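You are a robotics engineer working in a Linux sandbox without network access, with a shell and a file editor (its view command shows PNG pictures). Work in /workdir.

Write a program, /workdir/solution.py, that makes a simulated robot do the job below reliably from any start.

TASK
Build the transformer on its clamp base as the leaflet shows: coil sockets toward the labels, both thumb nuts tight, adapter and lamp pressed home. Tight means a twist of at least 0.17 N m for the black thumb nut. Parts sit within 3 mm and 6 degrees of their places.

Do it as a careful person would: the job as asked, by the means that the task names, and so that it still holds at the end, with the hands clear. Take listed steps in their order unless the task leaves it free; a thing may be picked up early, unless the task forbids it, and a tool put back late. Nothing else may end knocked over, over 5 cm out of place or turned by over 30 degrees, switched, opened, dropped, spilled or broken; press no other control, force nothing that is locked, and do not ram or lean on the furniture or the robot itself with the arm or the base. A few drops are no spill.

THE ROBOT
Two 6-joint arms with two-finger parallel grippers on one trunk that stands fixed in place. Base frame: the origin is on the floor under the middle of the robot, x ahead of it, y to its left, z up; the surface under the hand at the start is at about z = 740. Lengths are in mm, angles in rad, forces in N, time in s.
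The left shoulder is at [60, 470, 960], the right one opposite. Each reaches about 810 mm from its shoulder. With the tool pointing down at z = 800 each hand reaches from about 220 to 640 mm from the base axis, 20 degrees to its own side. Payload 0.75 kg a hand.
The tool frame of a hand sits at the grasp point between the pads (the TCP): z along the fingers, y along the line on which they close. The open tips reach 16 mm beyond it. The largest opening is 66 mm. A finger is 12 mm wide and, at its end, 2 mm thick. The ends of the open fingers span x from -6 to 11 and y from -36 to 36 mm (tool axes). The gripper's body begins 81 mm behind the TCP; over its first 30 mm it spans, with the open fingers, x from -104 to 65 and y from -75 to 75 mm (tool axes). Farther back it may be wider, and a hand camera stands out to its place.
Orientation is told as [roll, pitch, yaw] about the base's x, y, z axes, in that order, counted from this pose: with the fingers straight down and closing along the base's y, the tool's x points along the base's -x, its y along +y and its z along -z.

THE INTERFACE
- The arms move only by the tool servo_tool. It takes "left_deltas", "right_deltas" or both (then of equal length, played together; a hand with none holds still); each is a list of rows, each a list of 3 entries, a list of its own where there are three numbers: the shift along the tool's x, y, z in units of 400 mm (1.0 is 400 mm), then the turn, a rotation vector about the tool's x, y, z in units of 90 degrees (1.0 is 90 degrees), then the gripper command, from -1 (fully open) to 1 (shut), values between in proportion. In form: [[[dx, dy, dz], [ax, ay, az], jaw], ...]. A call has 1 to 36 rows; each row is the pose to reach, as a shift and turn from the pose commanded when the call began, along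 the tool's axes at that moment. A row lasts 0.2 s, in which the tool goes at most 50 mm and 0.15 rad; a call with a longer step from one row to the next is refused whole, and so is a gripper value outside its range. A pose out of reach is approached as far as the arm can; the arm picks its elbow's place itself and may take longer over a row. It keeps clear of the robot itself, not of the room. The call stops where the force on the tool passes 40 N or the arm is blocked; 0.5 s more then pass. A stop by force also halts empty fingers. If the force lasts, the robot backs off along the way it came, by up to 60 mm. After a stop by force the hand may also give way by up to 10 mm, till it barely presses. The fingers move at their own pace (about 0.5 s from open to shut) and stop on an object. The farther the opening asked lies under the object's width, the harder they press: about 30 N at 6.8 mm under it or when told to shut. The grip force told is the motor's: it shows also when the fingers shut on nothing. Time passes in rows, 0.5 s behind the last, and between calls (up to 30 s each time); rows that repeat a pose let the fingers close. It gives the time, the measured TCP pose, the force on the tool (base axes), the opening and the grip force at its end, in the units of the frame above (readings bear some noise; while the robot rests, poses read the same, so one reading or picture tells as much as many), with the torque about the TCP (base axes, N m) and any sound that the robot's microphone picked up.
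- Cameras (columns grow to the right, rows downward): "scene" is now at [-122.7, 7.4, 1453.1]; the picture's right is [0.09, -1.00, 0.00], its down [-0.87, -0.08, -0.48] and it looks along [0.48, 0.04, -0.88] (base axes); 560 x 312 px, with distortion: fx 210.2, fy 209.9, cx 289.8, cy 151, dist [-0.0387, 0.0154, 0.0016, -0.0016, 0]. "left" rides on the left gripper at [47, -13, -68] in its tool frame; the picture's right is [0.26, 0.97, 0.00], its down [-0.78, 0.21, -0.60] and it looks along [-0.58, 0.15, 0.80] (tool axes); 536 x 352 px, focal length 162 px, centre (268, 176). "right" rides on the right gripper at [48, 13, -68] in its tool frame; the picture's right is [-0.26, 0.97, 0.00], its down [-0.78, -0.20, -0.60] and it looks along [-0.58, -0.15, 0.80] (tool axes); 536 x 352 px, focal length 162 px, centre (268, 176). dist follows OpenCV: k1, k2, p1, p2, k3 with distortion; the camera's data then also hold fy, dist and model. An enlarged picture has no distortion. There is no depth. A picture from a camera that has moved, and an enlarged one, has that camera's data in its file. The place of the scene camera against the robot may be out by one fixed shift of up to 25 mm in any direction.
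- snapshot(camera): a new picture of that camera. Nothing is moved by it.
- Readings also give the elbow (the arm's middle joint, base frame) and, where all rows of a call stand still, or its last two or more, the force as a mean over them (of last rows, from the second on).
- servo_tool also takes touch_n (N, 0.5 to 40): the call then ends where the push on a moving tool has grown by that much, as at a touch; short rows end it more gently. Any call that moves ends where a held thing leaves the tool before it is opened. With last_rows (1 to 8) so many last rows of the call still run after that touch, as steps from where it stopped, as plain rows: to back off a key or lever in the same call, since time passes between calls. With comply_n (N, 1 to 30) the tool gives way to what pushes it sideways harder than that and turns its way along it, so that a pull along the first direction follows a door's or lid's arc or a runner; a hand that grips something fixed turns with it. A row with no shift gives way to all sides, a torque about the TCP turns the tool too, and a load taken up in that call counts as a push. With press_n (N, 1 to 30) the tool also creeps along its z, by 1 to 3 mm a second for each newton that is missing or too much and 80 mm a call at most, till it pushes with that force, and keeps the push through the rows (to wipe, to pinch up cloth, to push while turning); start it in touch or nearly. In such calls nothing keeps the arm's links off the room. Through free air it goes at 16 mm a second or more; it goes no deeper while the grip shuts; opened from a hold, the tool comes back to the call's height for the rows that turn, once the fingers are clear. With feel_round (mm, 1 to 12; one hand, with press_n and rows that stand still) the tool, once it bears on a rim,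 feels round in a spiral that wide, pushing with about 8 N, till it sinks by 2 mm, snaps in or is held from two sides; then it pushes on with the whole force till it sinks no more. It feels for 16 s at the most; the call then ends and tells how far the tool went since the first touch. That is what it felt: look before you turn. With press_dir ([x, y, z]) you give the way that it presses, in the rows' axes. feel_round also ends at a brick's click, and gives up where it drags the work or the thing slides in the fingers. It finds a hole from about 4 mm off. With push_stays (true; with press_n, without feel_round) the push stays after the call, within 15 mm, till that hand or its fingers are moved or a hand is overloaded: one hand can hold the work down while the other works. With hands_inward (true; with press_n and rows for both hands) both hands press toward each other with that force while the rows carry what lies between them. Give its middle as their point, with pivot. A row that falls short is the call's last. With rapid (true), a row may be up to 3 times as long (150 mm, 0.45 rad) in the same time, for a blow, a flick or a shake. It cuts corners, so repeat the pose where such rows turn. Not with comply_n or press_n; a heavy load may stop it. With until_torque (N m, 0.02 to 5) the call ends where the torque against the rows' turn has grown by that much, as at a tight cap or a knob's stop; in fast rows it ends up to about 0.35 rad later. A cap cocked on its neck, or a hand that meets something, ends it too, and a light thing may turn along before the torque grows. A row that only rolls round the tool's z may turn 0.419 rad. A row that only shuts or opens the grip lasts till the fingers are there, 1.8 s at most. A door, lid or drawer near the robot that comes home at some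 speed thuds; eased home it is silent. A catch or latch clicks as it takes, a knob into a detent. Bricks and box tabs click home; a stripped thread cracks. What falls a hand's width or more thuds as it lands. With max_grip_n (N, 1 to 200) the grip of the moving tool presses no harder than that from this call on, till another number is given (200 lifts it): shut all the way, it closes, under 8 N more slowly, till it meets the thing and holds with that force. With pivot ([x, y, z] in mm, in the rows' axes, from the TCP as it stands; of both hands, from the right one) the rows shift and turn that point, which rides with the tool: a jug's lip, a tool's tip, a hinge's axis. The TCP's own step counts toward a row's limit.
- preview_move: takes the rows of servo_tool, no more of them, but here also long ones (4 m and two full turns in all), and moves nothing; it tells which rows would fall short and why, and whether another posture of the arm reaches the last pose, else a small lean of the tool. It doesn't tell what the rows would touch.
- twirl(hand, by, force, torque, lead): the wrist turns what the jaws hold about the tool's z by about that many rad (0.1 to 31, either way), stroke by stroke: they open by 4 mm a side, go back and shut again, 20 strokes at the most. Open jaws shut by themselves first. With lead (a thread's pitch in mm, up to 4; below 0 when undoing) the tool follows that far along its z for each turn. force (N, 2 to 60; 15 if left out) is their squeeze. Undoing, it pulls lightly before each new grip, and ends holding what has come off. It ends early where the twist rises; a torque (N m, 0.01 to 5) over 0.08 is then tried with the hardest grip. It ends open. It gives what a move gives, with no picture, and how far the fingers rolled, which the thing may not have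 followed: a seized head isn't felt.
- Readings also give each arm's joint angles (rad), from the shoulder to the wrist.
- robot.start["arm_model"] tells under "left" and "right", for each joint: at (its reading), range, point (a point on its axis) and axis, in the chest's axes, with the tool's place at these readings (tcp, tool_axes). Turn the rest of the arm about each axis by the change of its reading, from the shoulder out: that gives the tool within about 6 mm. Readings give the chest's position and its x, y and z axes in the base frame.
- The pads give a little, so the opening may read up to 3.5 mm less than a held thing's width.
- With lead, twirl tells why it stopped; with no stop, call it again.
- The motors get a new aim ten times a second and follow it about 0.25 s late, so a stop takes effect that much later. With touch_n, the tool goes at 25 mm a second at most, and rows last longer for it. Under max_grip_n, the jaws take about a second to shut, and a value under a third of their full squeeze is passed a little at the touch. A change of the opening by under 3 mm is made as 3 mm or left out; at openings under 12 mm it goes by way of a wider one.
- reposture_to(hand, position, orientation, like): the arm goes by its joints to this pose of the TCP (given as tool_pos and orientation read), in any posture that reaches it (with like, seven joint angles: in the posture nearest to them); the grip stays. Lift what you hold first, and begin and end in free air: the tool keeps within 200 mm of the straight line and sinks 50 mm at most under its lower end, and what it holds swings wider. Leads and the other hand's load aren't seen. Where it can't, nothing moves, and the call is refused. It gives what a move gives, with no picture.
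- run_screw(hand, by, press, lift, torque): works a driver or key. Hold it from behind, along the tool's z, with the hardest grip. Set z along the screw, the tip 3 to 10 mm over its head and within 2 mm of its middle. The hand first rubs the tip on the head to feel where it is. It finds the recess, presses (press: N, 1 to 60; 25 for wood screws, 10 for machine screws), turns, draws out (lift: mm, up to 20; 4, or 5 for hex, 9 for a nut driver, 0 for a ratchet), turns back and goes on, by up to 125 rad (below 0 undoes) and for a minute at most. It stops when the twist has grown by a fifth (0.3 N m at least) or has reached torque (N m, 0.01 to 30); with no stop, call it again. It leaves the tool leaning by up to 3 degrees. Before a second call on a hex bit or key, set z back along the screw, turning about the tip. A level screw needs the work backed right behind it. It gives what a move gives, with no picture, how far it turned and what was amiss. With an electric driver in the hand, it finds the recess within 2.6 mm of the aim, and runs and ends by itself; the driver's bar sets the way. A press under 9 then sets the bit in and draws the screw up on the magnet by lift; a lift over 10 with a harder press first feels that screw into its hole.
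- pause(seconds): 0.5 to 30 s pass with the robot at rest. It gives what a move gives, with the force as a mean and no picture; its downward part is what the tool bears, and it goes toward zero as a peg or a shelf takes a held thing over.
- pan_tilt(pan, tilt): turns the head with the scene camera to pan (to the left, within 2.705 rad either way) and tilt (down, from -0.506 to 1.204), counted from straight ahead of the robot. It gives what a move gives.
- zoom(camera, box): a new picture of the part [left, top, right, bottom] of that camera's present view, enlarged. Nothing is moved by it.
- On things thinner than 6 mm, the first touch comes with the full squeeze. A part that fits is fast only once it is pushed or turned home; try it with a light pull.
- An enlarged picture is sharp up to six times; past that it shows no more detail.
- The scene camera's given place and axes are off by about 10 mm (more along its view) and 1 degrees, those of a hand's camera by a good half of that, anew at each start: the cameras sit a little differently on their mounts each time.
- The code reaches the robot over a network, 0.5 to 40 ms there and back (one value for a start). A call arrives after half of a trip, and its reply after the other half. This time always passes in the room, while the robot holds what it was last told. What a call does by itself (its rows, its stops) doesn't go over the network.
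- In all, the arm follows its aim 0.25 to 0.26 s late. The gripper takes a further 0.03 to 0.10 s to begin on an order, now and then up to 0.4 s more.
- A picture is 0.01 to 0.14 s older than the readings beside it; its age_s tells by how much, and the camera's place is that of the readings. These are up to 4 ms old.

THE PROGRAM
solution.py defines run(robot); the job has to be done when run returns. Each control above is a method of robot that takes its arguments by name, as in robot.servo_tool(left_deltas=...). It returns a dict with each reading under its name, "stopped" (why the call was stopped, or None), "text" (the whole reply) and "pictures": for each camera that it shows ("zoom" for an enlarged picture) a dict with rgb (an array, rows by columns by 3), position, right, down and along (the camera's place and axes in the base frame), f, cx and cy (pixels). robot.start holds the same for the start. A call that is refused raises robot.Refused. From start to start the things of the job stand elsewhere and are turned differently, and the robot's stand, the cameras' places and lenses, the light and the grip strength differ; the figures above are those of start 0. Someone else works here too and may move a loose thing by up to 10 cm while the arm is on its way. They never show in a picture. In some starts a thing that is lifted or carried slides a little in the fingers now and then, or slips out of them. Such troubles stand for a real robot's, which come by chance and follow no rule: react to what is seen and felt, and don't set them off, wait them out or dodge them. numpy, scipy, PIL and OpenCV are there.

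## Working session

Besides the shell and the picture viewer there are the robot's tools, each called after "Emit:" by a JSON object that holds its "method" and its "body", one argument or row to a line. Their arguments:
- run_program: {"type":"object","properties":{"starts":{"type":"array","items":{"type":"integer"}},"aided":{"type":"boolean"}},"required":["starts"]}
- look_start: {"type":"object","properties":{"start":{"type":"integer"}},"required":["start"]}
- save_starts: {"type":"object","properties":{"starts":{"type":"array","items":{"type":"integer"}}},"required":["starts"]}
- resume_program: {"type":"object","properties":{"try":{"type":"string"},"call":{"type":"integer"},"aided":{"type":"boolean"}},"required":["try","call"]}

Start 0 reads:
clock: 0.0
left_tool_pos: [364.3, 206.4, 1046.0]
left_orientation: [0.009, 0.007, -0.002]
left_ft_force: [0.6, -0.7, -0.6]
left_wrist_torque: [0.04, 0.02, -0.01]
left_gripper_width: 66.0
left_finger_force: 0.0
left_joint angles: [0.714, 0.154, 0.0, 1.421, -0.002, 1.578, 0.712]
left_elbow: [139.1, 401.0, 1247.0]
right_tool_pos: [335.3, -113.1, 1025.8]
right_orientation: [-0.011, 0.009, 0.002]
right_ft_force: [0.8, 0.6, 0.2]
right_wrist_torque: [-0.01, -0.03, -0.02]
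right_gripper_width: 66.0
right_finger_force: 0.0
right_joint angles: [0.915, 0.33, 0.0, 1.237, 0.0, 1.588, 0.911]
right_elbow: [154.1, -348.0, 1223.9]
chest position: [-0.0, 0.1, 960.1]
chest axes: [[1.0, 0.0, 0.0], [0.0, 1.0, 0.0], [0.0, 0.0, 1.0]]
head pan, tilt: [0.087, 1.068]
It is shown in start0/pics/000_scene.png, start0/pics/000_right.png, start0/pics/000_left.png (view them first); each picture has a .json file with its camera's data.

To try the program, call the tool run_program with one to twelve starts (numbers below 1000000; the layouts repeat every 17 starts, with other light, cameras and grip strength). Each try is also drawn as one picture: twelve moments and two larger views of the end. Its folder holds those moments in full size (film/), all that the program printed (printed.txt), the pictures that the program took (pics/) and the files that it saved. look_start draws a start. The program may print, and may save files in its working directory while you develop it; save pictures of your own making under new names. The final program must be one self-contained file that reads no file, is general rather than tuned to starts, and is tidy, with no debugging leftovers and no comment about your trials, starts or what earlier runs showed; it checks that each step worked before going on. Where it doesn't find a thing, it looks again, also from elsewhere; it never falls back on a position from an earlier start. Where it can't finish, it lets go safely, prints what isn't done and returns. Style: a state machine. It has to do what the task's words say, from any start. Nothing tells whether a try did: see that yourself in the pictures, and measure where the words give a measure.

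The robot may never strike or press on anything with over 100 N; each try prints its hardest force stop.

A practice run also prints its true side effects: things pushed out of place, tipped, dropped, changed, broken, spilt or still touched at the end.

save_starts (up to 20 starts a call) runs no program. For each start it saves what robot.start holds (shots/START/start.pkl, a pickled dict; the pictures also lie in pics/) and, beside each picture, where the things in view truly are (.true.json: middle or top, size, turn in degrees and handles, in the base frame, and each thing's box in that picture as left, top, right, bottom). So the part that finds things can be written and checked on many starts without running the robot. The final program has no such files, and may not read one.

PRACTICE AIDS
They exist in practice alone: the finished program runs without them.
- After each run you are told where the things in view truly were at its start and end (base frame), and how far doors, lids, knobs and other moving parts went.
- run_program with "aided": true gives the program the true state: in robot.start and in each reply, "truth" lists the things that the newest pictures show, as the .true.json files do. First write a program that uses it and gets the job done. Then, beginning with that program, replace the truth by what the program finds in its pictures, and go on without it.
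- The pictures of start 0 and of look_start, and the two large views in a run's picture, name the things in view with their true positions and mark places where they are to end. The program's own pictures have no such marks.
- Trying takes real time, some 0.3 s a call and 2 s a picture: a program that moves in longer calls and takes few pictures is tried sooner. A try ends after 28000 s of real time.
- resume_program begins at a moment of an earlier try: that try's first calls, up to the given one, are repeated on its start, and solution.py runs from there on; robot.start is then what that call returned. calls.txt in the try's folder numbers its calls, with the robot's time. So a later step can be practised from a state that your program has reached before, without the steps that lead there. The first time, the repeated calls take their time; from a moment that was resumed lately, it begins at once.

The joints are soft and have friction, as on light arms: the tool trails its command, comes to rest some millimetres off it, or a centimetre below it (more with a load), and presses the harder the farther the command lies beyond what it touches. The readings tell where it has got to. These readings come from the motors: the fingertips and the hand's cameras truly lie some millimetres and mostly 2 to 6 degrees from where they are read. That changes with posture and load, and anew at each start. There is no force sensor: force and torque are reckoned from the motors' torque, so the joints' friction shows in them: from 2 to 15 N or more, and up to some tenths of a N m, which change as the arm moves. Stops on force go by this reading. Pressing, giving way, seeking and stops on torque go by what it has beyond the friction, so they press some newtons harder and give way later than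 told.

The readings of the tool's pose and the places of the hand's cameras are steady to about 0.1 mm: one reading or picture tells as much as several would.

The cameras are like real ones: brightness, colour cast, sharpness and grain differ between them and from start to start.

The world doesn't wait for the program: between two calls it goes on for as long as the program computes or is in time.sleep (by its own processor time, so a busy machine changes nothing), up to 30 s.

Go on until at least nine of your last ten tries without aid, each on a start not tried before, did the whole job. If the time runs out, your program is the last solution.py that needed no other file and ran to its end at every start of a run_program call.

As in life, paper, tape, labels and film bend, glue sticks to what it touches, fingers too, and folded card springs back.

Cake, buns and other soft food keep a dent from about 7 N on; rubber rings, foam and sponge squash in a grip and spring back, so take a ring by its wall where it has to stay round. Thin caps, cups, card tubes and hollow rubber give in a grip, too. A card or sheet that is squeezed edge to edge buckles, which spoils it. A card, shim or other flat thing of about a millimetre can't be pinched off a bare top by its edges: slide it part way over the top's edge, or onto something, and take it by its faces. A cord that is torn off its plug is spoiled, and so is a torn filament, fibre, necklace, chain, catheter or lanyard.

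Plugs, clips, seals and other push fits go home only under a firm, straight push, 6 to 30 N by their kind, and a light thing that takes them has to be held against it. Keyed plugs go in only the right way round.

```bash
cd /workdir; ls -laR . | head -50; cat start0/pics/*.json; nproc; free -g; python3 -V
```

```text
.:
total 16
drwxr-xr-x  4 agent agent 4096 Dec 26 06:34 .
drwxr-xr-x 22 root  root  4096 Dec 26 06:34 ..
drwxr-xr-x  2 agent agent 4096 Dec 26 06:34 pics
drwxr-xr-x  3 agent agent 4096 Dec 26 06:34 start0

./pics:
total 8
drwxr-xr-x 2 agent agent 4096 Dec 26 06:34 .
drwxr-xr-x 4 agent agent 4096 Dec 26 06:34 ..

./start0:
total 12
drwxr-xr-x 3 agent agent 4096 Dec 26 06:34 .
drwxr-xr-x 4 agent agent 4096 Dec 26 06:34 ..
drwxr-xr-x 2 agent agent 4096 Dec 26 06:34 pics

./start0/pics:
total 872
drwxr-xr-x 2 agent agent   4096 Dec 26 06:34 .
drwxr-xr-x 3 agent agent   4096 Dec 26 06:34 ..
-rw-r--r-- 1 agent agent    196 Jan  1  1970 000_left.json
-rw-r--r-- 1 agent agent 275692 Jan  1  1970 000_left.png
-rw-r--r-- 1 agent agent    198 Jan  1  1970 000_right.json
-rw-r--r-- 1 agent agent 296155 Jan  1  1970 000_right.png
-rw-r--r-- 1 agent agent    272 Jan  1  1970 000_scene.json
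-rw-r--r-- 1 agent agent 293817 Jan  1  1970 000_scene.png
{"position": [315.8, 192.5, 1114.4], "right": [-0.2551, 0.9668, 0.0108], "down": [0.7801, 0.1992, 0.5931], "along": [0.5713, 0.1597, -0.8051], "f": 162.2, "cx": 268.0, "cy": 176.0, "age_s": 0.035}{"position": [288.6, -99.4, 1094.5], "right": [0.2536, 0.9673, -0.0113], "down": [0.7809, -0.1978, 0.5925], "along": [0.5709, -0.1591, -0.8055], "f": 162.2, "cx": 268.0, "cy": 176.0, "age_s": 0.036}{"position": [-122.7, 7.4, 1453.1], "right": [0.0871, -0.9962, 0.0], "down": [-0.8728, -0.0763, -0.482], "along": [0.4802, 0.042, -0.8761], "f": 210.2, "cx": 289.8, "cy": 151.0, "fy": 209.9, "dist": [-0.0387, 0.0154, 0.0016, -0.0016, 0], "model": "radial", "age_s": 0.035}2
               total        used        free      shared  buff/cache   available
Mem:               3           0           3           0           0           3
Swap:              0           0           0
Python 3.13.15
```

View /workdir/start0/pics/000_scene.png

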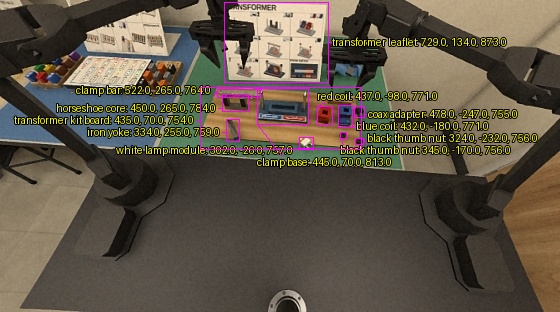

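View /workdir/start0/pics/000_right.png

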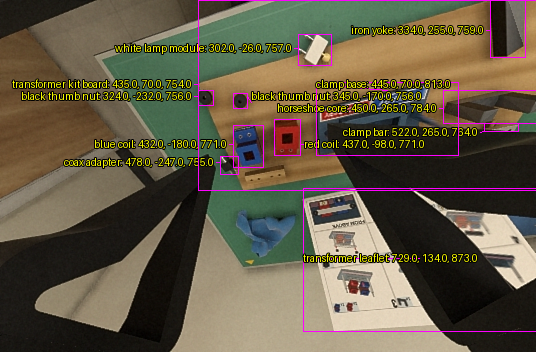

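View /workdir/start0/pics/000_left.png

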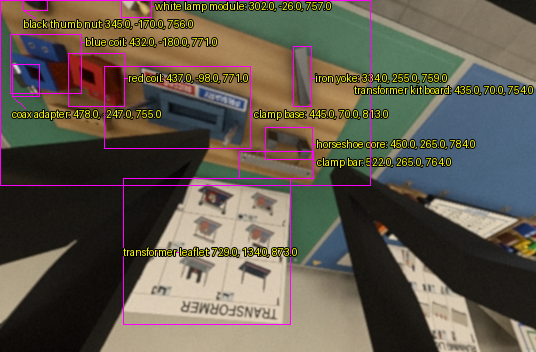

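Emit:
{"method": "save_starts", "body": {
  "starts": [0,1,2,3,4,5,6,7,8,9,10,11,12,13,14,15,16]
}}

```text
shots/0: start.pkl, pics/000_scene.true.json, pics/000_right.true.json, pics/000_left.true.json
shots/1: start.pkl, pics/000_scene.true.json, pics/000_right.true.json, pics/000_left.true.json
shots/2: start.pkl, pics/000_scene.true.json, pics/000_right.true.json, pics/000_left.true.json
shots/3: start.pkl, pics/000_scene.true.json, pics/000_right.true.json, pics/000_left.true.json
shots/4: start.pkl, pics/000_scene.true.json, pics/000_right.true.json, pics/000_left.true.json
shots/5: start.pkl, pics/000_scene.true.json, pics/000_right.true.json, pics/000_left.true.json
shots/6: start.pkl, pics/000_scene.true.json, pics/000_right.true.json, pics/000_left.true.json
shots/7: start.pkl, pics/000_scene.true.json, pics/000_right.true.json, pics/000_left.true.json
shots/8: start.pkl, pics/000_scene.true.json, pics/000_right.true.json, pics/000_left.true.json
shots/9: start.pkl, pics/000_scene.true.json, pics/000_right.true.json, pics/000_left.true.json
shots/10: start.pkl, pics/000_scene.true.json, pics/000_right.true.json, pics/000_left.true.json
shots/11: start.pkl, pics/000_scene.true.json, pics/000_right.true.json, pics/000_left.true.json
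shots/12: start.pkl, pics/000_scene.true.json, pics/000_right.true.json, pics/000_left.true.json
shots/13: start.pkl, pics/000_scene.true.json, pics/000_right.true.json, pics/000_left.true.json
shots/14: start.pkl, pics/000_scene.true.json, pics/000_right.true.json, pics/000_left.true.json
shots/15: start.pkl, pics/000_scene.true.json, pics/000_right.true.json, pics/000_left.true.json
shots/16: start.pkl, pics/000_scene.true.json, pics/000_right.true.json, pics/000_left.true.json
```

Emit:
{"method": "look_start", "body": {
  "start": 1
}}

```text
clock: 0.0
left_tool_pos: [346.3, 70.5, 967.9]
left_orientation: [0.012, 0.01, -0.002]
left_ft_force: [-0.4, 0.3, -1.3]
left_wrist_torque: [-0.01, 0.0, 0.01]
left_gripper_width: 66.0
left_finger_force: 0.0
left_joint angles: [0.948, 0.499, 0.0, 1.162, 0.002, 1.496, 0.946]
left_elbow: [173.9, 311.1, 1195.2]
right_tool_pos: [376.8, -248.9, 1016.2]
right_orientation: [-0.005, 0.009, 0.0]
right_ft_force: [-0.2, 0.3, 0.2]
right_wrist_torque: [0.02, 0.01, 0.0]
right_gripper_width: 66.0
right_finger_force: 0.2
right_joint angles: [0.609, 0.105, 0.0, 1.587, 0.0, 1.461, 0.607]
right_elbow: [134.0, -418.0, 1252.0]
chest position: [-0.0, -0.0, 959.9]
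chest axes: [[1.0, 0.0, 0.0], [0.0, 1.0, 0.0], [0.0, 0.0, 1.0]]
head pan, tilt: [0.209, 0.918]
pictures: runs/002_start1/pics/000_scene.png, runs/002_start1/pics/000_right.png, runs/002_start1/pics/000_left.png
```

```bash
cd /workdir; cat shots/0/pics/000_scene.true.json; echo; python3 -c "
import pickle
s=pickle.load(open('shots/0/start.pkl','rb'))
for k,v in s.items():
    if k=='pictures':
        for c,p in v.items():
            print(c,{a:(b if a!='rgb' else b.shape) for a,b in p.items()})
    else: print(k,':',repr(v))
"; pip list 2>/dev/null; which gcc g++ cc clang
```

```text
{"time_s": 0.0, "things": [{"name": "horseshoe core", "centre": [450.0, 265.0, 784.0], "size": [90.0, 20.0, 70.0], "yaw": -90.0, "tilt": 0, "foot_top_z": [749.0, 819.0], "box": [222, 94, 248, 111]}, {"name": "iron yoke", "centre": [334.0, 255.0, 759.0], "size": [90.0, 20.0, 20.0], "yaw": 29.0, "tilt": 0, "foot_top_z": [749.0, 769.0], "box": [226, 119, 239, 141]}, {"name": "clamp bar", "centre": [522.0, 265.0, 764.0], "size": [184.0, 22.0, 10.0], "yaw": -90.0, "tilt": 0, "foot_top_z": [759.0, 769.0], "box": [217, 89, 260, 97]}, {"name": "blue coil", "centre": [432.0, -180.0, 771.0], "size": [46.0, 71.0, 44.0], "yaw": -90.0, "tilt": 0, "foot_top_z": [749.0, 793.0], "box": [338, 105, 352, 127]}, {"name": "red coil", "centre": [437.0, -98.0, 771.0], "size": [46.0, 71.0, 44.0], "yaw": 81.0, "tilt": 0, "foot_top_z": [749.0, 793.0], "box": [317, 106, 332, 124]}, {"name": "black thumb nut", "centre": [324.0, -232.0, 756.0], "size": [25.0, 25.0, 15.0], "yaw": 83.0, "tilt": 0, "foot_top_z": [749.0, 764.0], "box": [355, 138, 363, 144]}, {"name": "black thumb nut", "centre": [345.0, -170.0, 756.0], "size": [25.0, 25.0, 15.0], "yaw": 90.0, "tilt": 0, "foot_top_z": [749.0, 764.0], "box": [340, 132, 346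, 138]}, {"name": "coax adapter", "centre": [478.0, -247.0, 755.0], "size": [34.0, 17.0, 51.0], "yaw": -67.0, "tilt": 98, "foot_top_z": [738.0, 773.0], "box": [354, 106, 364, 117]}, {"name": "white lamp module", "centre": [302.0, -26.0, 757.0], "size": [34.0, 17.0, 55.0], "yaw": 141.0, "tilt": 90, "foot_top_z": [749.0, 766.0], "box": [299, 137, 313, 148]}, {"name": "clamp base", "centre": [445.0, 70.0, 813.0], "size": [200.0, 104.0, 128.0], "yaw": -90.0, "tilt": 0, "foot_top_z": [749.0, 877.0], "box": [257, 88, 308, 124]}, {"name": "transformer kit board", "centre": [435.0, 70.0, 754.0], "size": [620.0, 270.0, 29.0], "yaw": -90.0, "tilt": 0, "foot_top_z": [740.0, 769.0], "box": [200, 87, 361, 149]}, {"name": "transformer leaflet", "centre": [729.0, 134.0, 873.0], "size": [420.0, 193.0, 265.0], "yaw": -87.0, "tilt": 0, "foot_top_z": [740.0, 1005.0], "box": [224, 2, 328, 82]}]}
stopped : None
text : 'clock: 0.0\nleft_tool_pos: [364.3, 206.4, 1046.0]\nleft_orientation: [0.009, 0.007, -0.002]\nleft_ft_force: [0.6, -0.7, -0.6]\nleft_wrist_torque: [0.04, 0.02, -0.01]\nleft_gripper_width: 66.0\nleft_finger_force: 0.0\nleft_joint angles: [0.714, 0.154, 0.0, 1.421, -0.002, 1.578, 0.712]\nleft_elbow: [139.1, 401.0, 1247.0]\nright_tool_pos: [335.3, -113.1, 1025.8]\nright_orientation: [-0.011, 0.009, 0.002]\nright_ft_force: [0.8, 0.6, 0.2]\nright_wrist_torque: [-0.01, -0.03, -0.02]\nright_gripper_width: 66.0\nright_finger_force: 0.0\nright_joint angles: [0.915, 0.33, 0.0, 1.237, 0.0, 1.588, 0.911]\nright_elbow: [154.1, -348.0, 1223.9]\nchest position: [-0.0, 0.1, 960.1]\nchest axes: [[1.0, 0.0, 0.0], [0.0, 1.0, 0.0], [0.0, 0.0, 1.0]]\nhead pan, tilt: [0.087, 1.068]'
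clock : 0.0
left_tool_pos : [364.3, 206.4, 1046.0]
left_orientation : [0.009, 0.007, -0.002]
left_ft_force : [0.6, -0.7, -0.6]
left_wrist_torque : [0.04, 0.02, -0.01]
left_gripper_width : 66.0
left_finger_force : 0.0
left_joint angles : [0.714, 0.154, 0.0, 1.421, -0.002, 1.578, 0.712]
left_elbow : [139.1, 401.0, 1247.0]
right_tool_pos : [335.3, -113.1, 1025.8]
right_orientation : [-0.011, 0.009, 0.002]
right_ft_force : [0.8, 0.6, 0.2]
right_wrist_torque : [-0.01, -0.03, -0.02]
right_gripper_width : 66.0
right_finger_force : 0.0
right_joint angles : [0.915, 0.33, 0.0, 1.237, 0.0, 1.588, 0.911]
right_elbow : [154.1, -348.0, 1223.9]
chest position : [-0.0, 0.1, 960.1]
chest axes : [[1.0, 0.0, 0.0], [0.0, 1.0, 0.0], [0.0, 0.0, 1.0]]
head pan, tilt : [0.087, 1.068]
scene {'position': array([-122.7,    7.4, 1453.1]), 'right': array([ 0.0871, -0.9962,  0.    ]), 'down': array([-0.8728, -0.0763, -0.482 ]), 'along': array([ 0.4802,  0.042 , -0.8761]), 'f': 210.2, 'cx': 289.8, 'cy': 151.0, 'fy': 209.9, 'dist': array([-0.0387,  0.0154,  0.0016, -0.0016,  0.    ]), 'model': 'radial', 'age_s': 0.035, 'rgb': (312, 560, 3)}
right {'position': array([ 288.6,  -99.4, 1094.5]), 'right': array([ 0.2536,  0.9673, -0.0113]), 'down': array([ 0.7809, -0.1978,  0.5925]), 'along': array([ 0.5709, -0.1591, -0.8055]), 'f': 162.2, 'cx': 268.0, 'cy': 176.0, 'age_s': 0.036, 'rgb': (352, 536, 3)}
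left {'position': array([ 315.8,  192.5, 1114.4]), 'right': array([-0.2551,  0.9668,  0.0108]), 'down': array([0.7801, 0.1992, 0.5931]), 'along': array([ 0.5713,  0.1597, -0.8051]), 'f': 162.2, 'cx': 268.0, 'cy': 176.0, 'age_s': 0.035, 'rgb': (352, 536, 3)}
arm_model : {'left': {'at': [0.71436, 0.15446, 0.0, 1.42122, -0.00087, 1.5776, 0.71192], 'range': [[-3.05433, 3.05433], [-1.81514, 1.22173], [0.0, 0.0], [0.03491, 3.10669], [-3.05433, 3.05433], [-1.8326, 2.19911], [-3.05433, 3.05433]], 'point': [[60.0, 470.0, -48.0], [60.0, 470.0, 0.0], [60.0, 470.0, 0.0], [139.3, 401.2, 287.3], [290.4, 270.2, 286.3], [366.0, 204.7, 285.8], [365.1, 205.6, 181.1]], 'axis': [[0.0, 0.0, -1.0], [0.6551, 0.7556, 0.0], [0.0, 0.0, 0.0], [0.6551, 0.7556, 0.0], [-0.7556, 0.6551, 0.0049], [0.6551, 0.7556, 0.0009], [0.0083, -0.0084, 0.9999]], 'slides': [False, False, False, False, False, False, False], 'tcp': [364.4, 206.4, 86.1], 'tool_axes': [[-1.0, 0.0015, 0.0075], [0.0016, 1.0, 0.0084], [-0.0075, 0.0084, -0.9999]]}, 'right': {'at': [0.91403, 0.33039, 0.0, 1.23674, 0.00052, 1.58877, 0.91089], 'range': [[-3.05433, 3.05433], [-1.81514, 1.22173], [0.0, 0.0], [0.03491, 3.10669], [-3.05433, 3.05433], [-1.8326, 2.19911], [-3.05433, 3.05433]], 'point': [[60.0, -470.0, -48.1], [60.0, -470.0, 0.0], [60.0, -470.0, 0.0], [153.8, -348.3, 264.5], [275.9, -189.9, 265.2], [337.0, -110.8, 265.6], [336.0, -111.9, 160.8]], 'axis': [[0.0, 0.0, 1.0], [-0.7919, 0.6106, 0.0], [0.0, 0.0, 0.0], [-0.7919, 0.6106, 0.0], [0.6106, 0.7919, 0.0037], [-0.7919, 0.6106, 0.0005], [-0.0091, -0.011, -0.9999]], 'slides': [False, False, False, False, False, False, False], 'tcp': [335.3, -112.9, 65.9], 'tool_axes': [[-1.0, -0.0022, 0.0083], [-0.0023, 0.9999, -0.011], [-0.0083, -0.011, -0.9999]]}}which: no gcc in (/usr/local/sbin:/usr/local/bin:/usr/sbin:/usr/bin:/sbin:/bin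)
which: no g++ in (/usr/local/sbin:/usr/local/bin:/usr/sbin:/usr/bin:/sbin:/bin)
which: no cc in (/usr/local/sbin:/usr/local/bin:/usr/sbin:/usr/bin:/sbin:/bin)
which: no clang in (/usr/local/sbin:/usr/local/bin:/usr/sbin:/usr/bin:/sbin:/bin)
```

View /workdir/runs/002_start1/pics/000_scene.png

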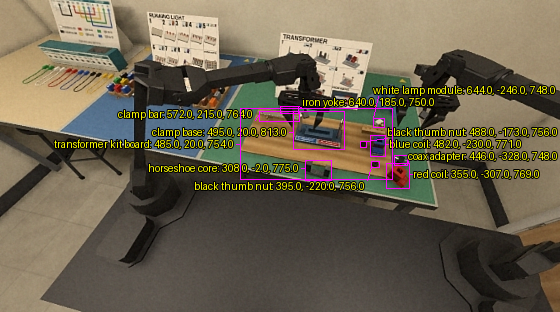

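```bash
cd /workdir; python3 -c "
import json,pickle
for s in range(17):
    d={}
    for c in ['scene','left','right']:
        t=json.load(open(f'shots/{s}/pics/000_{c}.true.json'))
        for th in t['things']:
            d[(th['name'],tuple(th['centre']))]=th
    st=pickle.load(open(f'shots/{s}/start.pkl','rb'))
    print('START',s, st['left_tool_pos'],st['right_tool_pos'],st['head pan, tilt'], st['pictures']['scene']['position'], st['pictures']['scene']['f'],st['pictures']['left']['f'],st['pictures']['right']['f'], st['chest position'])
    for k in sorted(d):
        th=d[k]
        print('   %-22s'%th['name'],th['centre'],th['size'],'yaw',th['yaw'],'tilt',th['tilt'],th['foot_top_z'],{a:b for a,b in th.items() if a not in ('name','centre','size','yaw','tilt','foot_top_z','box')})
"; python3 -c "
import numpy,scipy,cv2,PIL;print(numpy.__version__,scipy.__version__,cv2.__version__,PIL.__version__)"; python3 -c "help('modules')" 2>/dev/null | tail -70
```

```text
START 0 [364.3, 206.4, 1046.0] [335.3, -113.1, 1025.8] [0.087, 1.068] [-122.7    7.4 1453.1] 210.2 162.2 162.2 [-0.0, 0.1, 960.1]
   black thumb nut        [324.0, -232.0, 756.0] [25.0, 25.0, 15.0] yaw 83.0 tilt 0 [749.0, 764.0] {}
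   black thumb nut        [345.0, -170.0, 756.0] [25.0, 25.0, 15.0] yaw 90.0 tilt 0 [749.0, 764.0] {}
   blue coil              [432.0, -180.0, 771.0] [46.0, 71.0, 44.0] yaw -90.0 tilt 0 [749.0, 793.0] {}
   clamp bar              [522.0, 265.0, 764.0] [184.0, 22.0, 10.0] yaw -90.0 tilt 0 [759.0, 769.0] {}
   clamp base             [445.0, 70.0, 813.0] [200.0, 104.0, 128.0] yaw -90.0 tilt 0 [749.0, 877.0] {}
   coax adapter           [478.0, -247.0, 755.0] [34.0, 17.0, 51.0] yaw -67.0 tilt 98 [738.0, 773.0] {}
   horseshoe core         [450.0, 265.0, 784.0] [90.0, 20.0, 70.0] yaw -90.0 tilt 0 [749.0, 819.0] {}
   iron yoke              [334.0, 255.0, 759.0] [90.0, 20.0, 20.0] yaw 29.0 tilt 0 [749.0, 769.0] {}
   red coil               [437.0, -98.0, 771.0] [46.0, 71.0, 44.0] yaw 81.0 tilt 0 [749.0, 793.0] {}
   transformer kit board  [435.0, 70.0, 754.0] [620.0, 270.0, 29.0] yaw -90.0 tilt 0 [740.0, 769.0] {}
   transformer leaflet    [729.0, 134.0, 873.0] [420.0, 193.0, 265.0] yaw -87.0 tilt 0 [740.0, 1005.0] {}
   white lamp module      [302.0, -26.0, 757.0] [34.0, 17.0, 55.0] yaw 141.0 tilt 90 [749.0, 766.0] {}
START 1 [346.3, 70.5, 967.9] [376.8, -248.9, 1016.2] [0.209, 0.918] [-110.3   20.7 1466.9] 212.9 162.2 162.2 [-0.0, -0.0, 959.9]
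   black thumb nut        [395.0, -220.0, 756.0] [25.0, 25.0, 15.0] yaw 90.0 tilt 0 [749.0, 764.0] {}
   black thumb nut        [488.0, -173.0, 756.0] [25.0, 25.0, 15.0] yaw -48.0 tilt 0 [749.0, 764.0] {}
   blue coil              [482.0, -230.0, 771.0] [46.0, 71.0, 44.0] yaw -90.0 tilt 0 [749.0, 793.0] {}
   clamp bar              [572.0, 215.0, 764.0] [184.0, 22.0, 10.0] yaw -90.0 tilt 0 [759.0, 769.0] {}
   clamp base             [495.0, 20.0, 813.0] [200.0, 104.0, 128.0] yaw -90.0 tilt 0 [749.0, 877.0] {}
   coax adapter           [446.0, -328.0, 748.0] [34.0, 17.0, 51.0] yaw 158.0 tilt 90 [740.0, 757.0] {}
   horseshoe core         [308.0, -2.0, 775.0] [90.0, 20.0, 70.0] yaw 85.0 tilt 0 [740.0, 810.0] {}
   iron yoke              [640.0, 185.0, 750.0] [90.0, 20.0, 20.0] yaw -91.0 tilt 90 [740.0, 760.0] {}
   red coil               [355.0, -307.0, 769.0] [46.0, 71.0, 44.0] yaw -31.0 tilt 9 [740.0, 797.0] {}
   transformer kit board  [485.0, 20.0, 754.0] [620.0, 270.0, 29.0] yaw -90.0 tilt 0 [740.0, 769.0] {}
   white lamp module      [644.0, -246.0, 748.0] [34.0, 17.0, 55.0] yaw -44.0 tilt 90 [740.0, 757.0] {}
START 2 [346.1, 76.4, 1031.5] [369.5, -196.0, 1032.1] [-0.223, 0.785] [-100.1  -24.3 1480.6] 236.4 162.2 162.2 [-0.2, 0.0, 960.1]
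   black thumb nut        [353.0, -153.0, 756.0] [25.0, 25.0, 15.0] yaw 128.0 tilt 0 [749.0, 764.0] {}
   black thumb nut        [384.0, -262.0, 756.0] [25.0, 25.0, 15.0] yaw -161.0 tilt 0 [749.0, 764.0] {}
   blue coil              [469.0, -227.0, 771.0] [46.0, 71.0, 44.0] yaw 136.0 tilt 0 [749.0, 793.0] {}
   clamp bar              [572.0, 215.0, 764.0] [184.0, 22.0, 10.0] yaw -90.0 tilt 0 [759.0, 769.0] {}
   clamp base             [495.0, 20.0, 813.0] [200.0, 104.0, 128.0] yaw -90.0 tilt 0 [749.0, 877.0] {}
   coax adapter           [575.0, -241.0, 779.0] [34.0, 17.0, 51.0] yaw -90.0 tilt 0 [754.0, 805.0] {}
   horseshoe core         [500.0, 215.0, 784.0] [90.0, 20.0, 70.0] yaw -90.0 tilt 0 [749.0, 819.0] {}
   iron yoke              [323.0, 224.0, 750.0] [90.0, 20.0, 20.0] yaw -76.0 tilt 0 [740.0, 760.0] {}
   red coil               [635.0, -190.0, 768.0] [46.0, 71.0, 44.0] yaw 180.0 tilt 16 [740.0, 795.0] {}
   transformer kit board  [485.0, 20.0, 754.0] [620.0, 270.0, 29.0] yaw -90.0 tilt 0 [740.0, 769.0] {}
   white lamp module      [647.0, -281.0, 748.0] [34.0, 17.0, 55.0] yaw -111.0 tilt 90 [740.0, 757.0] {}
START 3 [397.2, 130.3, 968.3] [352.1, -268.8, 995.6] [0.147, 1.049] [-121.5   12.6 1454.7] 206.8 162.2 162.2 [-0.0, -0.2, 959.9]
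   black thumb nut        [272.0, -159.0, 747.0] [25.0, 25.0, 15.0] yaw 11.0 tilt 0 [740.0, 755.0] {}
   black thumb nut        [345.0, -270.0, 756.0] [25.0, 25.0, 15.0] yaw 90.0 tilt 0 [749.0, 764.0] {}
   blue coil              [432.0, -280.0, 771.0] [46.0, 71.0, 44.0] yaw -90.0 tilt 0 [749.0, 793.0] {}
   clamp bar              [522.0, 165.0, 764.0] [184.0, 22.0, 10.0] yaw -90.0 tilt 0 [759.0, 769.0] {}
   clamp base             [445.0, -30.0, 813.0] [200.0, 104.0, 128.0] yaw -90.0 tilt 0 [749.0, 877.0] {}
   coax adapter           [370.0, -336.0, 757.0] [34.0, 17.0, 51.0] yaw -126.0 tilt 90 [749.0, 766.0] {}
   horseshoe core         [613.0, -40.0, 750.0] [90.0, 20.0, 70.0] yaw -87.0 tilt 90 [740.0, 760.0] {}
   iron yoke              [408.0, 176.0, 759.0] [90.0, 20.0, 20.0] yaw 161.0 tilt 0 [749.0, 769.0] {}
   orange resistor module [528.0, 498.0, 767.0] [19.0, 35.0, 45.0] yaw -90.0 tilt 0 [745.0, 790.0] {}
   red coil               [655.0, -188.0, 762.0] [46.0, 71.0, 44.0] yaw -157.0 tilt 0 [740.0, 784.0] {}
   transformer kit board  [435.0, -30.0, 754.0] [620.0, 270.0, 29.0] yaw -90.0 tilt 0 [740.0, 769.0] {}
   transformer leaflet    [752.0, 125.0, 873.0] [420.0, 193.0, 265.0] yaw -86.0 tilt 0 [740.0, 1005.0] {}
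   white lamp module      [559.0, -206.0, 757.0] [34.0, 17.0, 55.0] yaw 77.0 tilt 90 [749.0, 766.0] {}
START 4 [314.5, 164.2, 1083.9] [378.6, -177.2, 992.7] [0.0, 0.867] [-103.8    0.  1472. ] 265.0 162.2 162.2 [0.1, 0.1, 960.0]
   black thumb nut        [345.0, -170.0, 756.0] [25.0, 25.0, 15.0] yaw 90.0 tilt 0 [749.0, 764.0] {}
   black thumb nut        [636.0, -120.0, 747.0] [25.0, 25.0, 15.0] yaw -30.0 tilt 0 [740.0, 755.0] {}
   blue coil              [432.0, -180.0, 771.0] [46.0, 71.0, 44.0] yaw -90.0 tilt 0 [749.0, 793.0] {}
   clamp bar              [522.0, 265.0, 764.0] [184.0, 22.0, 10.0] yaw -90.0 tilt 0 [759.0, 769.0] {}
   clamp base             [445.0, 70.0, 813.0] [200.0, 104.0, 128.0] yaw -90.0 tilt 0 [749.0, 877.0] {}
   coax adapter           [461.0, -257.0, 753.0] [34.0, 17.0, 51.0] yaw -151.0 tilt 76 [736.0, 770.0] {}
   horseshoe core         [617.0, 148.0, 750.0] [90.0, 20.0, 70.0] yaw 93.0 tilt 90 [740.0, 760.0] {}
   iron yoke              [412.0, 285.0, 759.0] [90.0, 20.0, 20.0] yaw -108.0 tilt 0 [749.0, 769.0] {}
   red coil               [432.0, -95.0, 771.0] [46.0, 71.0, 44.0] yaw -90.0 tilt 0 [749.0, 793.0] {}
   transformer kit board  [435.0, 70.0, 754.0] [620.0, 270.0, 29.0] yaw -90.0 tilt 0 [740.0, 769.0] {}
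   white lamp module      [608.0, -199.0, 748.0] [34.0, 17.0, 55.0] yaw 150.0 tilt 90 [740.0, 757.0] {}
START 5 [447.5, 376.9, 1015.9] [341.4, -93.7, 1028.1] [0.271, 0.981] [-117.2   24.8 1460.8] 239.1 162.2 162.2 [-0.0, -0.1, 959.9]
   black thumb nut        [295.0, -120.0, 756.0] [25.0, 25.0, 15.0] yaw 90.0 tilt 0 [749.0, 764.0] {}
   black thumb nut        [504.0, -50.0, 756.0] [25.0, 25.0, 15.0] yaw 75.0 tilt 0 [749.0, 764.0] {}
   blue coil              [382.0, -130.0, 771.0] [46.0, 71.0, 44.0] yaw -90.0 tilt 0 [749.0, 793.0] {}
   brown resistor module  [479.0, 693.0, 767.0] [19.0, 35.0, 45.0] yaw -90.0 tilt 0 [745.0, 790.0] {}
   clamp bar              [472.0, 315.0, 764.0] [184.0, 22.0, 10.0] yaw -90.0 tilt 0 [759.0, 769.0] {}
   clamp base             [395.0, 120.0, 813.0] [200.0, 104.0, 128.0] yaw -90.0 tilt 0 [749.0, 877.0] {}
   coax adapter           [398.0, -233.0, 748.0] [34.0, 17.0, 51.0] yaw 82.0 tilt 90 [740.0, 757.0] {}
   horseshoe core         [400.0, 315.0, 784.0] [90.0, 20.0, 70.0] yaw -90.0 tilt 0 [749.0, 819.0] {}
   iron yoke              [275.0, 347.0, 759.0] [90.0, 20.0, 20.0] yaw 105.0 tilt 0 [749.0, 769.0] {}
   link module            [529.0, 648.0, 767.0] [19.0, 35.0, 45.0] yaw -90.0 tilt 0 [745.0, 790.0] {}
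   orange resistor module [478.0, 648.0, 767.0] [19.0, 35.0, 45.0] yaw -90.0 tilt 0 [745.0, 790.0] {}
   red coil               [382.0, -45.0, 771.0] [46.0, 71.0, 44.0] yaw -90.0 tilt 0 [749.0, 793.0] {}
   transformer kit board  [385.0, 120.0, 754.0] [620.0, 270.0, 29.0] yaw -90.0 tilt 0 [740.0, 769.0] {}
   transformer leaflet    [659.0, 282.0, 873.0] [420.0, 193.0, 265.0] yaw -84.0 tilt 0 [740.0, 1005.0] {}
   transistor module      [580.0, 648.0, 767.0] [19.0, 35.0, 45.0] yaw -90.0 tilt 0 [745.0, 790.0] {}
   white lamp module      [450.0, -51.0, 757.0] [34.0, 17.0, 55.0] yaw -47.0 tilt 90 [749.0, 766.0] {}
START 6 [311.6, 167.7, 1070.2] [343.4, -84.2, 969.0] [-0.222, 1.044] [-122.   -19.1 1455.2] 238.9 162.2 162.2 [-0.1, -0.0, 960.0]
   black thumb nut        [298.0, -296.0, 747.0] [25.0, 25.0, 15.0] yaw 159.0 tilt 0 [740.0, 755.0] {}
   black thumb nut        [335.0, -213.0, 756.0] [25.0, 25.0, 15.0] yaw 73.0 tilt 0 [749.0, 764.0] {}
   blue coil              [432.0, -180.0, 771.0] [46.0, 71.0, 44.0] yaw -90.0 tilt 0 [749.0, 793.0] {}
   clamp bar              [522.0, 265.0, 764.0] [184.0, 22.0, 10.0] yaw -90.0 tilt 0 [759.0, 769.0] {}
   clamp base             [445.0, 70.0, 813.0] [200.0, 104.0, 128.0] yaw -90.0 tilt 0 [749.0, 877.0] {}
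   coax adapter           [509.0, -234.0, 757.0] [34.0, 17.0, 51.0] yaw 88.0 tilt 90 [749.0, 766.0] {}
   horseshoe core         [431.0, 292.0, 784.0] [90.0, 20.0, 70.0] yaw 91.0 tilt 0 [749.0, 819.0] {}
   iron yoke              [326.0, 249.0, 759.0] [90.0, 20.0, 20.0] yaw 22.0 tilt 0 [749.0, 769.0] {}
   red coil               [480.0, -94.0, 771.0] [46.0, 71.0, 44.0] yaw 178.0 tilt 0 [749.0, 793.0] {}
   transformer kit board  [435.0, 70.0, 754.0] [620.0, 270.0, 29.0] yaw -90.0 tilt 0 [740.0, 769.0] {}
   white lamp module      [593.0, -123.0, 748.0] [34.0, 17.0, 55.0] yaw -164.0 tilt 90 [740.0, 757.0] {}
START 7 [260.2, 128.0, 1093.1] [276.5, -87.2, 1089.5] [0.286, 1.077] [-126.6   23.7 1452.4] 205.8 162.2 162.2 [0.1, -0.2, 960.0]
   black thumb nut        [345.0, -170.0, 756.0] [25.0, 25.0, 15.0] yaw 90.0 tilt 0 [749.0, 764.0] {}
   black thumb nut        [569.0, -143.0, 756.0] [25.0, 25.0, 15.0] yaw 105.0 tilt 0 [749.0, 764.0] {}
   blue coil              [441.0, -156.0, 771.0] [46.0, 71.0, 44.0] yaw 86.0 tilt 0 [749.0, 793.0] {}
   clamp bar              [522.0, 265.0, 764.0] [184.0, 22.0, 10.0] yaw -90.0 tilt 0 [759.0, 769.0] {}
   clamp base             [445.0, 70.0, 813.0] [200.0, 104.0, 128.0] yaw -90.0 tilt 0 [749.0, 877.0] {}
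   coax adapter           [475.0, -288.0, 748.0] [34.0, 17.0, 51.0] yaw 170.0 tilt 90 [740.0, 757.0] {}
   horseshoe core         [324.0, 245.0, 784.0] [90.0, 20.0, 70.0] yaw -14.0 tilt 0 [749.0, 819.0] {}
   iron yoke              [273.0, 64.0, 750.0] [90.0, 20.0, 20.0] yaw 95.0 tilt 90 [740.0, 760.0] {}
   red coil               [432.0, -95.0, 771.0] [46.0, 71.0, 44.0] yaw -90.0 tilt 0 [749.0, 793.0] {}
   transformer kit board  [435.0, 70.0, 754.0] [620.0, 270.0, 29.0] yaw -90.0 tilt 0 [740.0, 769.0] {}
   white lamp module      [602.0, -246.0, 748.0] [34.0, 17.0, 55.0] yaw 177.0 tilt 90 [740.0, 757.0] {}
START 8 [446.5, 294.8, 1014.0] [337.3, -106.0, 1042.1] [0.187, 1.073] [-124.4   15.6 1452.6] 232.6 162.2 162.2 [-0.1, 0.1, 960.0]
   black thumb nut        [345.0, -170.0, 756.0] [25.0, 25.0, 15.0] yaw 90.0 tilt 0 [749.0, 764.0] {}
   black thumb nut        [567.0, -92.0, 756.0] [25.0, 25.0, 15.0] yaw -164.0 tilt 0 [749.0, 764.0] {}
   blue coil              [412.0, -173.0, 771.0] [46.0, 71.0, 44.0] yaw 105.0 tilt 0 [749.0, 793.0] {}
   brown resistor module  [528.0, 643.0, 767.0] [19.0, 35.0, 45.0] yaw -90.0 tilt 0 [745.0, 790.0] {}
   clamp bar              [522.0, 265.0, 764.0] [184.0, 22.0, 10.0] yaw -90.0 tilt 0 [759.0, 769.0] {}
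   clamp base             [445.0, 70.0, 813.0] [200.0, 104.0, 128.0] yaw -90.0 tilt 0 [749.0, 877.0] {}
   coax adapter           [461.0, -276.0, 748.0] [34.0, 17.0, 51.0] yaw -95.0 tilt 90 [740.0, 757.0] {}
   horseshoe core         [452.0, 256.0, 784.0] [90.0, 20.0, 70.0] yaw 8.0 tilt 0 [749.0, 819.0] {}
   iron yoke              [301.0, 202.0, 759.0] [90.0, 20.0, 20.0] yaw -106.0 tilt 0 [749.0, 769.0] {}
   link module            [579.0, 598.0, 767.0] [19.0, 35.0, 45.0] yaw -90.0 tilt 0 [745.0, 790.0] {}
   orange resistor module [528.0, 598.0, 767.0] [19.0, 35.0, 45.0] yaw -90.0 tilt 0 [745.0, 790.0] {}
   red coil               [433.0, -95.0, 771.0] [46.0, 71.0, 44.0] yaw -90.0 tilt 0 [749.0, 793.0] {}
   transformer kit board  [435.0, 70.0, 754.0] [620.0, 270.0, 29.0] yaw -90.0 tilt 0 [740.0, 769.0] {}
   transformer leaflet    [731.0, 128.0, 873.0] [420.0, 193.0, 265.0] yaw -91.0 tilt 0 [740.0, 1005.0] {}
   transistor module      [630.0, 598.0, 767.0] [19.0, 35.0, 45.0] yaw -90.0 tilt 0 [745.0, 790.0] {}
   white lamp module      [578.0, 51.0, 755.0] [34.0, 17.0, 55.0] yaw 2.0 tilt 91 [740.0, 769.0] {}
START 9 [271.5, 103.0, 1072.8] [316.2, -161.0, 1038.7] [0.337, 0.963] [-117.6   31.3 1462.4] 216.7 162.2 162.2 [-0.0, -0.2, 960.1]
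   black thumb nut        [345.0, -170.0, 756.0] [25.0, 25.0, 15.0] yaw 90.0 tilt 0 [749.0, 764.0] {}
   black thumb nut        [507.0, -92.0, 756.0] [25.0, 25.0, 15.0] yaw 82.0 tilt 0 [749.0, 764.0] {}
   blue coil              [432.0, -180.0, 771.0] [46.0, 71.0, 44.0] yaw -90.0 tilt 0 [749.0, 793.0] {}
   clamp bar              [522.0, 265.0, 764.0] [184.0, 22.0, 10.0] yaw -90.0 tilt 0 [759.0, 769.0] {}
   clamp base             [445.0, 70.0, 813.0] [200.0, 104.0, 128.0] yaw -90.0 tilt 0 [749.0, 877.0] {}
   coax adapter           [533.0, -255.0, 751.0] [34.0, 17.0, 51.0] yaw -178.0 tilt 78 [737.0, 764.0] {}
   horseshoe core         [450.0, 265.0, 784.0] [90.0, 20.0, 70.0] yaw -90.0 tilt 0 [749.0, 819.0] {}
   iron yoke              [333.0, 288.0, 759.0] [90.0, 20.0, 20.0] yaw -32.0 tilt 0 [749.0, 769.0] {}
   red coil               [608.0, -130.0, 767.0] [46.0, 71.0, 44.0] yaw -79.0 tilt 8 [740.0, 793.0] {}
   transformer kit board  [435.0, 70.0, 754.0] [620.0, 270.0, 29.0] yaw -90.0 tilt 0 [740.0, 769.0] {}
   white lamp module      [301.0, -214.0, 757.0] [34.0, 17.0, 55.0] yaw -65.0 tilt 90 [749.0, 766.0] {}
START 10 [421.5, 310.1, 1017.6] [343.0, -89.0, 969.4] [-0.19, 0.738] [ -96.   -21.3 1485.9] 207.9 162.2 162.2 [-0.1, -0.1, 960.1]
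   black thumb nut        [365.0, -62.0, 756.0] [25.0, 25.0, 15.0] yaw 45.0 tilt 0 [749.0, 764.0] {}
   black thumb nut        [407.0, -110.0, 756.0] [25.0, 25.0, 15.0] yaw -18.0 tilt 0 [749.0, 764.0] {}
   blue coil              [476.0, -127.0, 771.0] [46.0, 71.0, 44.0] yaw 2.0 tilt 0 [749.0, 793.0] {}
   clamp bar              [572.0, 315.0, 764.0] [184.0, 22.0, 10.0] yaw -90.0 tilt 0 [759.0, 769.0] {}
   clamp base             [495.0, 120.0, 813.0] [200.0, 104.0, 128.0] yaw -90.0 tilt 0 [749.0, 877.0] {}
   coax adapter           [490.0, -188.0, 757.0] [34.0, 17.0, 51.0] yaw 165.0 tilt 90 [749.0, 766.0] {}
   horseshoe core         [634.0, 253.0, 775.0] [90.0, 20.0, 70.0] yaw 89.0 tilt 0 [740.0, 810.0] {}
   iron yoke              [490.0, 316.0, 759.0] [90.0, 20.0, 20.0] yaw 33.0 tilt 0 [749.0, 769.0] {}
   orange resistor module [578.0, 648.0, 767.0] [19.0, 35.0, 45.0] yaw -90.0 tilt 0 [745.0, 790.0] {}
   red coil               [482.0, -45.0, 771.0] [46.0, 71.0, 44.0] yaw -90.0 tilt 0 [749.0, 793.0] {}
   transformer kit board  [485.0, 120.0, 754.0] [620.0, 270.0, 29.0] yaw -90.0 tilt 0 [740.0, 769.0] {}
   transformer leaflet    [783.0, 199.0, 873.0] [420.0, 193.0, 265.0] yaw -84.0 tilt 0 [740.0, 1005.0] {}
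   white lamp module      [633.0, -94.0, 754.0] [34.0, 17.0, 55.0] yaw -20.0 tilt 85 [739.0, 769.0] {}
START 11 [317.4, 158.3, 1036.6] [281.8, -67.8, 1065.4] [-0.093, 0.798] [ -98.7  -10.  1479.4] 259.9 162.2 162.2 [0.0, -0.0, 959.8]
   black thumb nut        [301.0, -154.0, 756.0] [25.0, 25.0, 15.0] yaw 17.0 tilt 0 [749.0, 764.0] {}
   black thumb nut        [345.0, -170.0, 756.0] [25.0, 25.0, 15.0] yaw 90.0 tilt 0 [749.0, 764.0] {}
   blue coil              [433.0, -180.0, 771.0] [46.0, 71.0, 44.0] yaw -90.0 tilt 0 [749.0, 793.0] {}
   clamp bar              [522.0, 265.0, 764.0] [184.0, 22.0, 10.0] yaw -90.0 tilt 0 [759.0, 769.0] {}
   clamp base             [445.0, 70.0, 813.0] [200.0, 104.0, 128.0] yaw -90.0 tilt 0 [749.0, 877.0] {}
   coax adapter           [503.0, -276.0, 748.0] [34.0, 17.0, 51.0] yaw -116.0 tilt 90 [740.0, 757.0] {}
   horseshoe core         [566.0, 278.0, 784.0] [90.0, 20.0, 70.0] yaw 85.0 tilt 0 [749.0, 819.0] {}
   iron yoke              [303.0, 257.0, 759.0] [90.0, 20.0, 20.0] yaw 114.0 tilt 0 [749.0, 769.0] {}
   red coil               [592.0, -210.0, 767.0] [46.0, 71.0, 44.0] yaw -9.0 tilt 11 [740.0, 794.0] {}
   transformer kit board  [435.0, 70.0, 754.0] [620.0, 270.0, 29.0] yaw -90.0 tilt 0 [740.0, 769.0] {}
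   white lamp module      [568.0, 136.0, 757.0] [34.0, 17.0, 55.0] yaw -77.0 tilt 90 [749.0, 766.0] {}
START 12 [317.0, 159.2, 1086.8] [278.6, -80.8, 1066.1] [0.19, 0.81] [-101.1   20.3 1478. ] 242.0 162.2 162.2 [0.1, 0.0, 960.1]
   black thumb nut        [345.0, -170.0, 756.0] [25.0, 25.0, 15.0] yaw 90.0 tilt 0 [749.0, 764.0] {}
   black thumb nut        [632.0, -120.0, 747.0] [25.0, 25.0, 15.0] yaw -166.0 tilt 0 [740.0, 755.0] {}
   blue coil              [433.0, -180.0, 771.0] [46.0, 71.0, 44.0] yaw -90.0 tilt 0 [749.0, 793.0] {}
   clamp bar              [522.0, 265.0, 764.0] [184.0, 22.0, 10.0] yaw -90.0 tilt 0 [759.0, 769.0] {}
   clamp base             [445.0, 70.0, 813.0] [200.0, 104.0, 128.0] yaw -90.0 tilt 0 [749.0, 877.0] {}
   coax adapter           [382.0, -263.0, 748.0] [34.0, 17.0, 51.0] yaw -110.0 tilt 90 [740.0, 757.0] {}
   horseshoe core         [471.0, 265.0, 784.0] [90.0, 20.0, 70.0] yaw -94.0 tilt 0 [749.0, 819.0] {}
   iron yoke              [375.0, 265.0, 759.0] [90.0, 20.0, 20.0] yaw -90.0 tilt 0 [749.0, 769.0] {}
   red coil               [474.0, -95.0, 771.0] [46.0, 71.0, 44.0] yaw -91.0 tilt 0 [749.0, 793.0] {}
   transformer kit board  [435.0, 70.0, 754.0] [620.0, 270.0, 29.0] yaw -90.0 tilt 0 [740.0, 769.0] {}
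   white lamp module      [592.0, -173.0, 748.0] [34.0, 17.0, 55.0] yaw 177.0 tilt 90 [740.0, 757.0] {}
START 13 [323.9, 144.0, 1017.7] [276.3, -87.7, 1083.5] [0.175, 1.054] [-122.3   14.8 1454.2] 275.3 162.2 162.2 [0.1, -0.0, 959.9]
   black thumb nut        [345.0, -170.0, 756.0] [25.0, 25.0, 15.0] yaw 90.0 tilt 0 [749.0, 764.0] {}
   black thumb nut        [626.0, -99.0, 747.0] [25.0, 25.0, 15.0] yaw -115.0 tilt 0 [740.0, 755.0] {}
   blue coil              [417.0, -158.0, 771.0] [46.0, 71.0, 44.0] yaw 5.0 tilt 0 [749.0, 793.0] {}
   clamp bar              [522.0, 265.0, 764.0] [184.0, 22.0, 10.0] yaw -90.0 tilt 0 [759.0, 769.0] {}
   clamp base             [445.0, 70.0, 813.0] [200.0, 104.0, 128.0] yaw -90.0 tilt 0 [749.0, 877.0] {}
   coax adapter           [389.0, -257.0, 750.0] [34.0, 17.0, 51.0] yaw -173.0 tilt 79 [737.0, 764.0] {}
   horseshoe core         [450.0, 265.0, 784.0] [90.0, 20.0, 70.0] yaw -90.0 tilt 0 [749.0, 819.0] {}
   iron yoke              [314.0, 242.0, 759.0] [90.0, 20.0, 20.0] yaw 110.0 tilt 0 [749.0, 769.0] {}
   red coil               [542.0, -271.0, 767.0] [46.0, 71.0, 44.0] yaw 150.0 tilt 7 [740.0, 794.0] {}
   transformer kit board  [435.0, 70.0, 754.0] [620.0, 270.0, 29.0] yaw -90.0 tilt 0 [740.0, 769.0] {}
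   white lamp module      [489.0, -115.0, 757.0] [34.0, 17.0, 55.0] yaw 109.0 tilt 90 [749.0, 766.0] {}
START 14 [352.8, 28.3, 967.0] [424.3, -267.8, 1016.8] [0.124, 0.911] [-108.2   12.2 1467.6] 246.5 162.2 162.2 [0.0, -0.1, 959.8]
   black thumb nut        [304.0, -27.0, 756.0] [25.0, 25.0, 15.0] yaw -132.0 tilt 0 [749.0, 764.0] {}
   black thumb nut        [345.0, -270.0, 756.0] [25.0, 25.0, 15.0] yaw 90.0 tilt 0 [749.0, 764.0] {}
2.3.5 1.16.1 4.12.0 12.3.0
_blake2             _testclinic_limited gettext             shlex
_bz2                _testexternalinspection glfw                shutil
_codecs             _testimportmultiple glob                signal
_codecs_cn          _testinternalcapi   graphlib            site
_codecs_hk          _testlimitedcapi    grp                 smtplib
_codecs_iso2022     _testmultiphase     gzip                socket
_codecs_jp          _testsinglephase    hashlib             socketserver
_codecs_kr          _thread             heapq               sqlite3
_codecs_tw          _threading_local    hmac                sre_compile
_collections        _tokenize           html                sre_constants
_collections_abc    _tracemalloc        http                sre_parse
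_colorize           _typing             idlelib             ssl
_compat_pickle      _uuid               imaplib             stat
_compression        _warnings           importlib           statistics
_contextvars        _weakref            importlib_resources string
_csv                _weakrefset         inspect             stringprep
_ctypes             _xxtestfuzz         io                  struct
_ctypes_test        _zoneinfo           ipaddress           subprocess
_curses             abc                 itertools           symtable
_curses_panel       absl                json                sys
_datetime           antigravity         keyword             sysconfig
_dbm                argparse            linecache           syslog
_decimal            array               locale              tabnanny
_elementtree        ast                 logging             tarfile
_functools          asyncio             lzma                tempfile
_gdbm               atexit              mailbox             termios
_hashlib            base64              marshal             test
_heapq              bdb                 math                textwrap
_imp                binascii            mimetypes           this
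_interpchannels     bisect              mmap                threading
_interpqueues       builtins            modulefinder        time
_interpreters       bz2                 mujoco              timeit
_io                 cProfile            multiprocessing     tkinter
_ios_support        calendar            netrc               token
_json               cmath               ntpath              tokenize
_locale             cmd                 nturl2path          tomllib
_lsprof             code                numbers             trace
_lzma               codecs              numpy               traceback
_markupbase         codeop              opcode              tracemalloc
_md5                collections         operator            tty
_multibytecodec     colorsys            optparse            turtle
_multiprocessing    compileall          os                  turtledemo
_opcode             concurrent          pathlib             types
_opcode_metadata    configparser        pdb                 typing
_operator           contextlib          pickle              typing_extensions
_osx_support        contextvars         pickletools         unicodedata
_pickle             copy                pkgutil             unittest
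_posixshmem         copyreg             platform            urllib
_posixsubprocess    csv                 plistlib            uuid
_py_abc             ctypes              poplib              venv
_pydatetime         curses              posix               warnings
_pydecimal          cv2                 posixpath           wave
_pyio               dataclasses         pprint              weakref
_pylong             datetime            profile             webbrowser
_pyrepl             dbm                 pstats              wsgiref
_queue              decimal             pty                 xml
_random             difflib             pwd                 xmlrpc
_sha1               dis                 py_compile          xxlimited
_sha2               doctest             pyclbr              xxlimited_35
_sha3               email               pydoc               xxsubtype
_signal             encodings           pydoc_data          zipapp
_sitebuiltins       ensurepip           pyexpat             zipfile
_socket             enum                queue               zipimport
_sqlite3            errno               quopri              zipp
_sre                etils               random              zlib
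_ssl                faulthandler        re                  zoneinfo

Enter any module name to get more help.  Or, type "modules spam" to search
for modules whose name or summary contain the string "spam".
Traceback (most recent call last):
  File "<string>", line 13, in <module>
    print('   %-22s'%th['name'],th['centre'],th['size'],'yaw',th['yaw'],'tilt',th['tilt'],th['foot_top_z'],{a:b for a,b in th.items() if a not in ('name','centre','size','yaw','tilt','foot_top_z','box')})
                                             ~~^^^^^^^^
KeyError: 'size'
```

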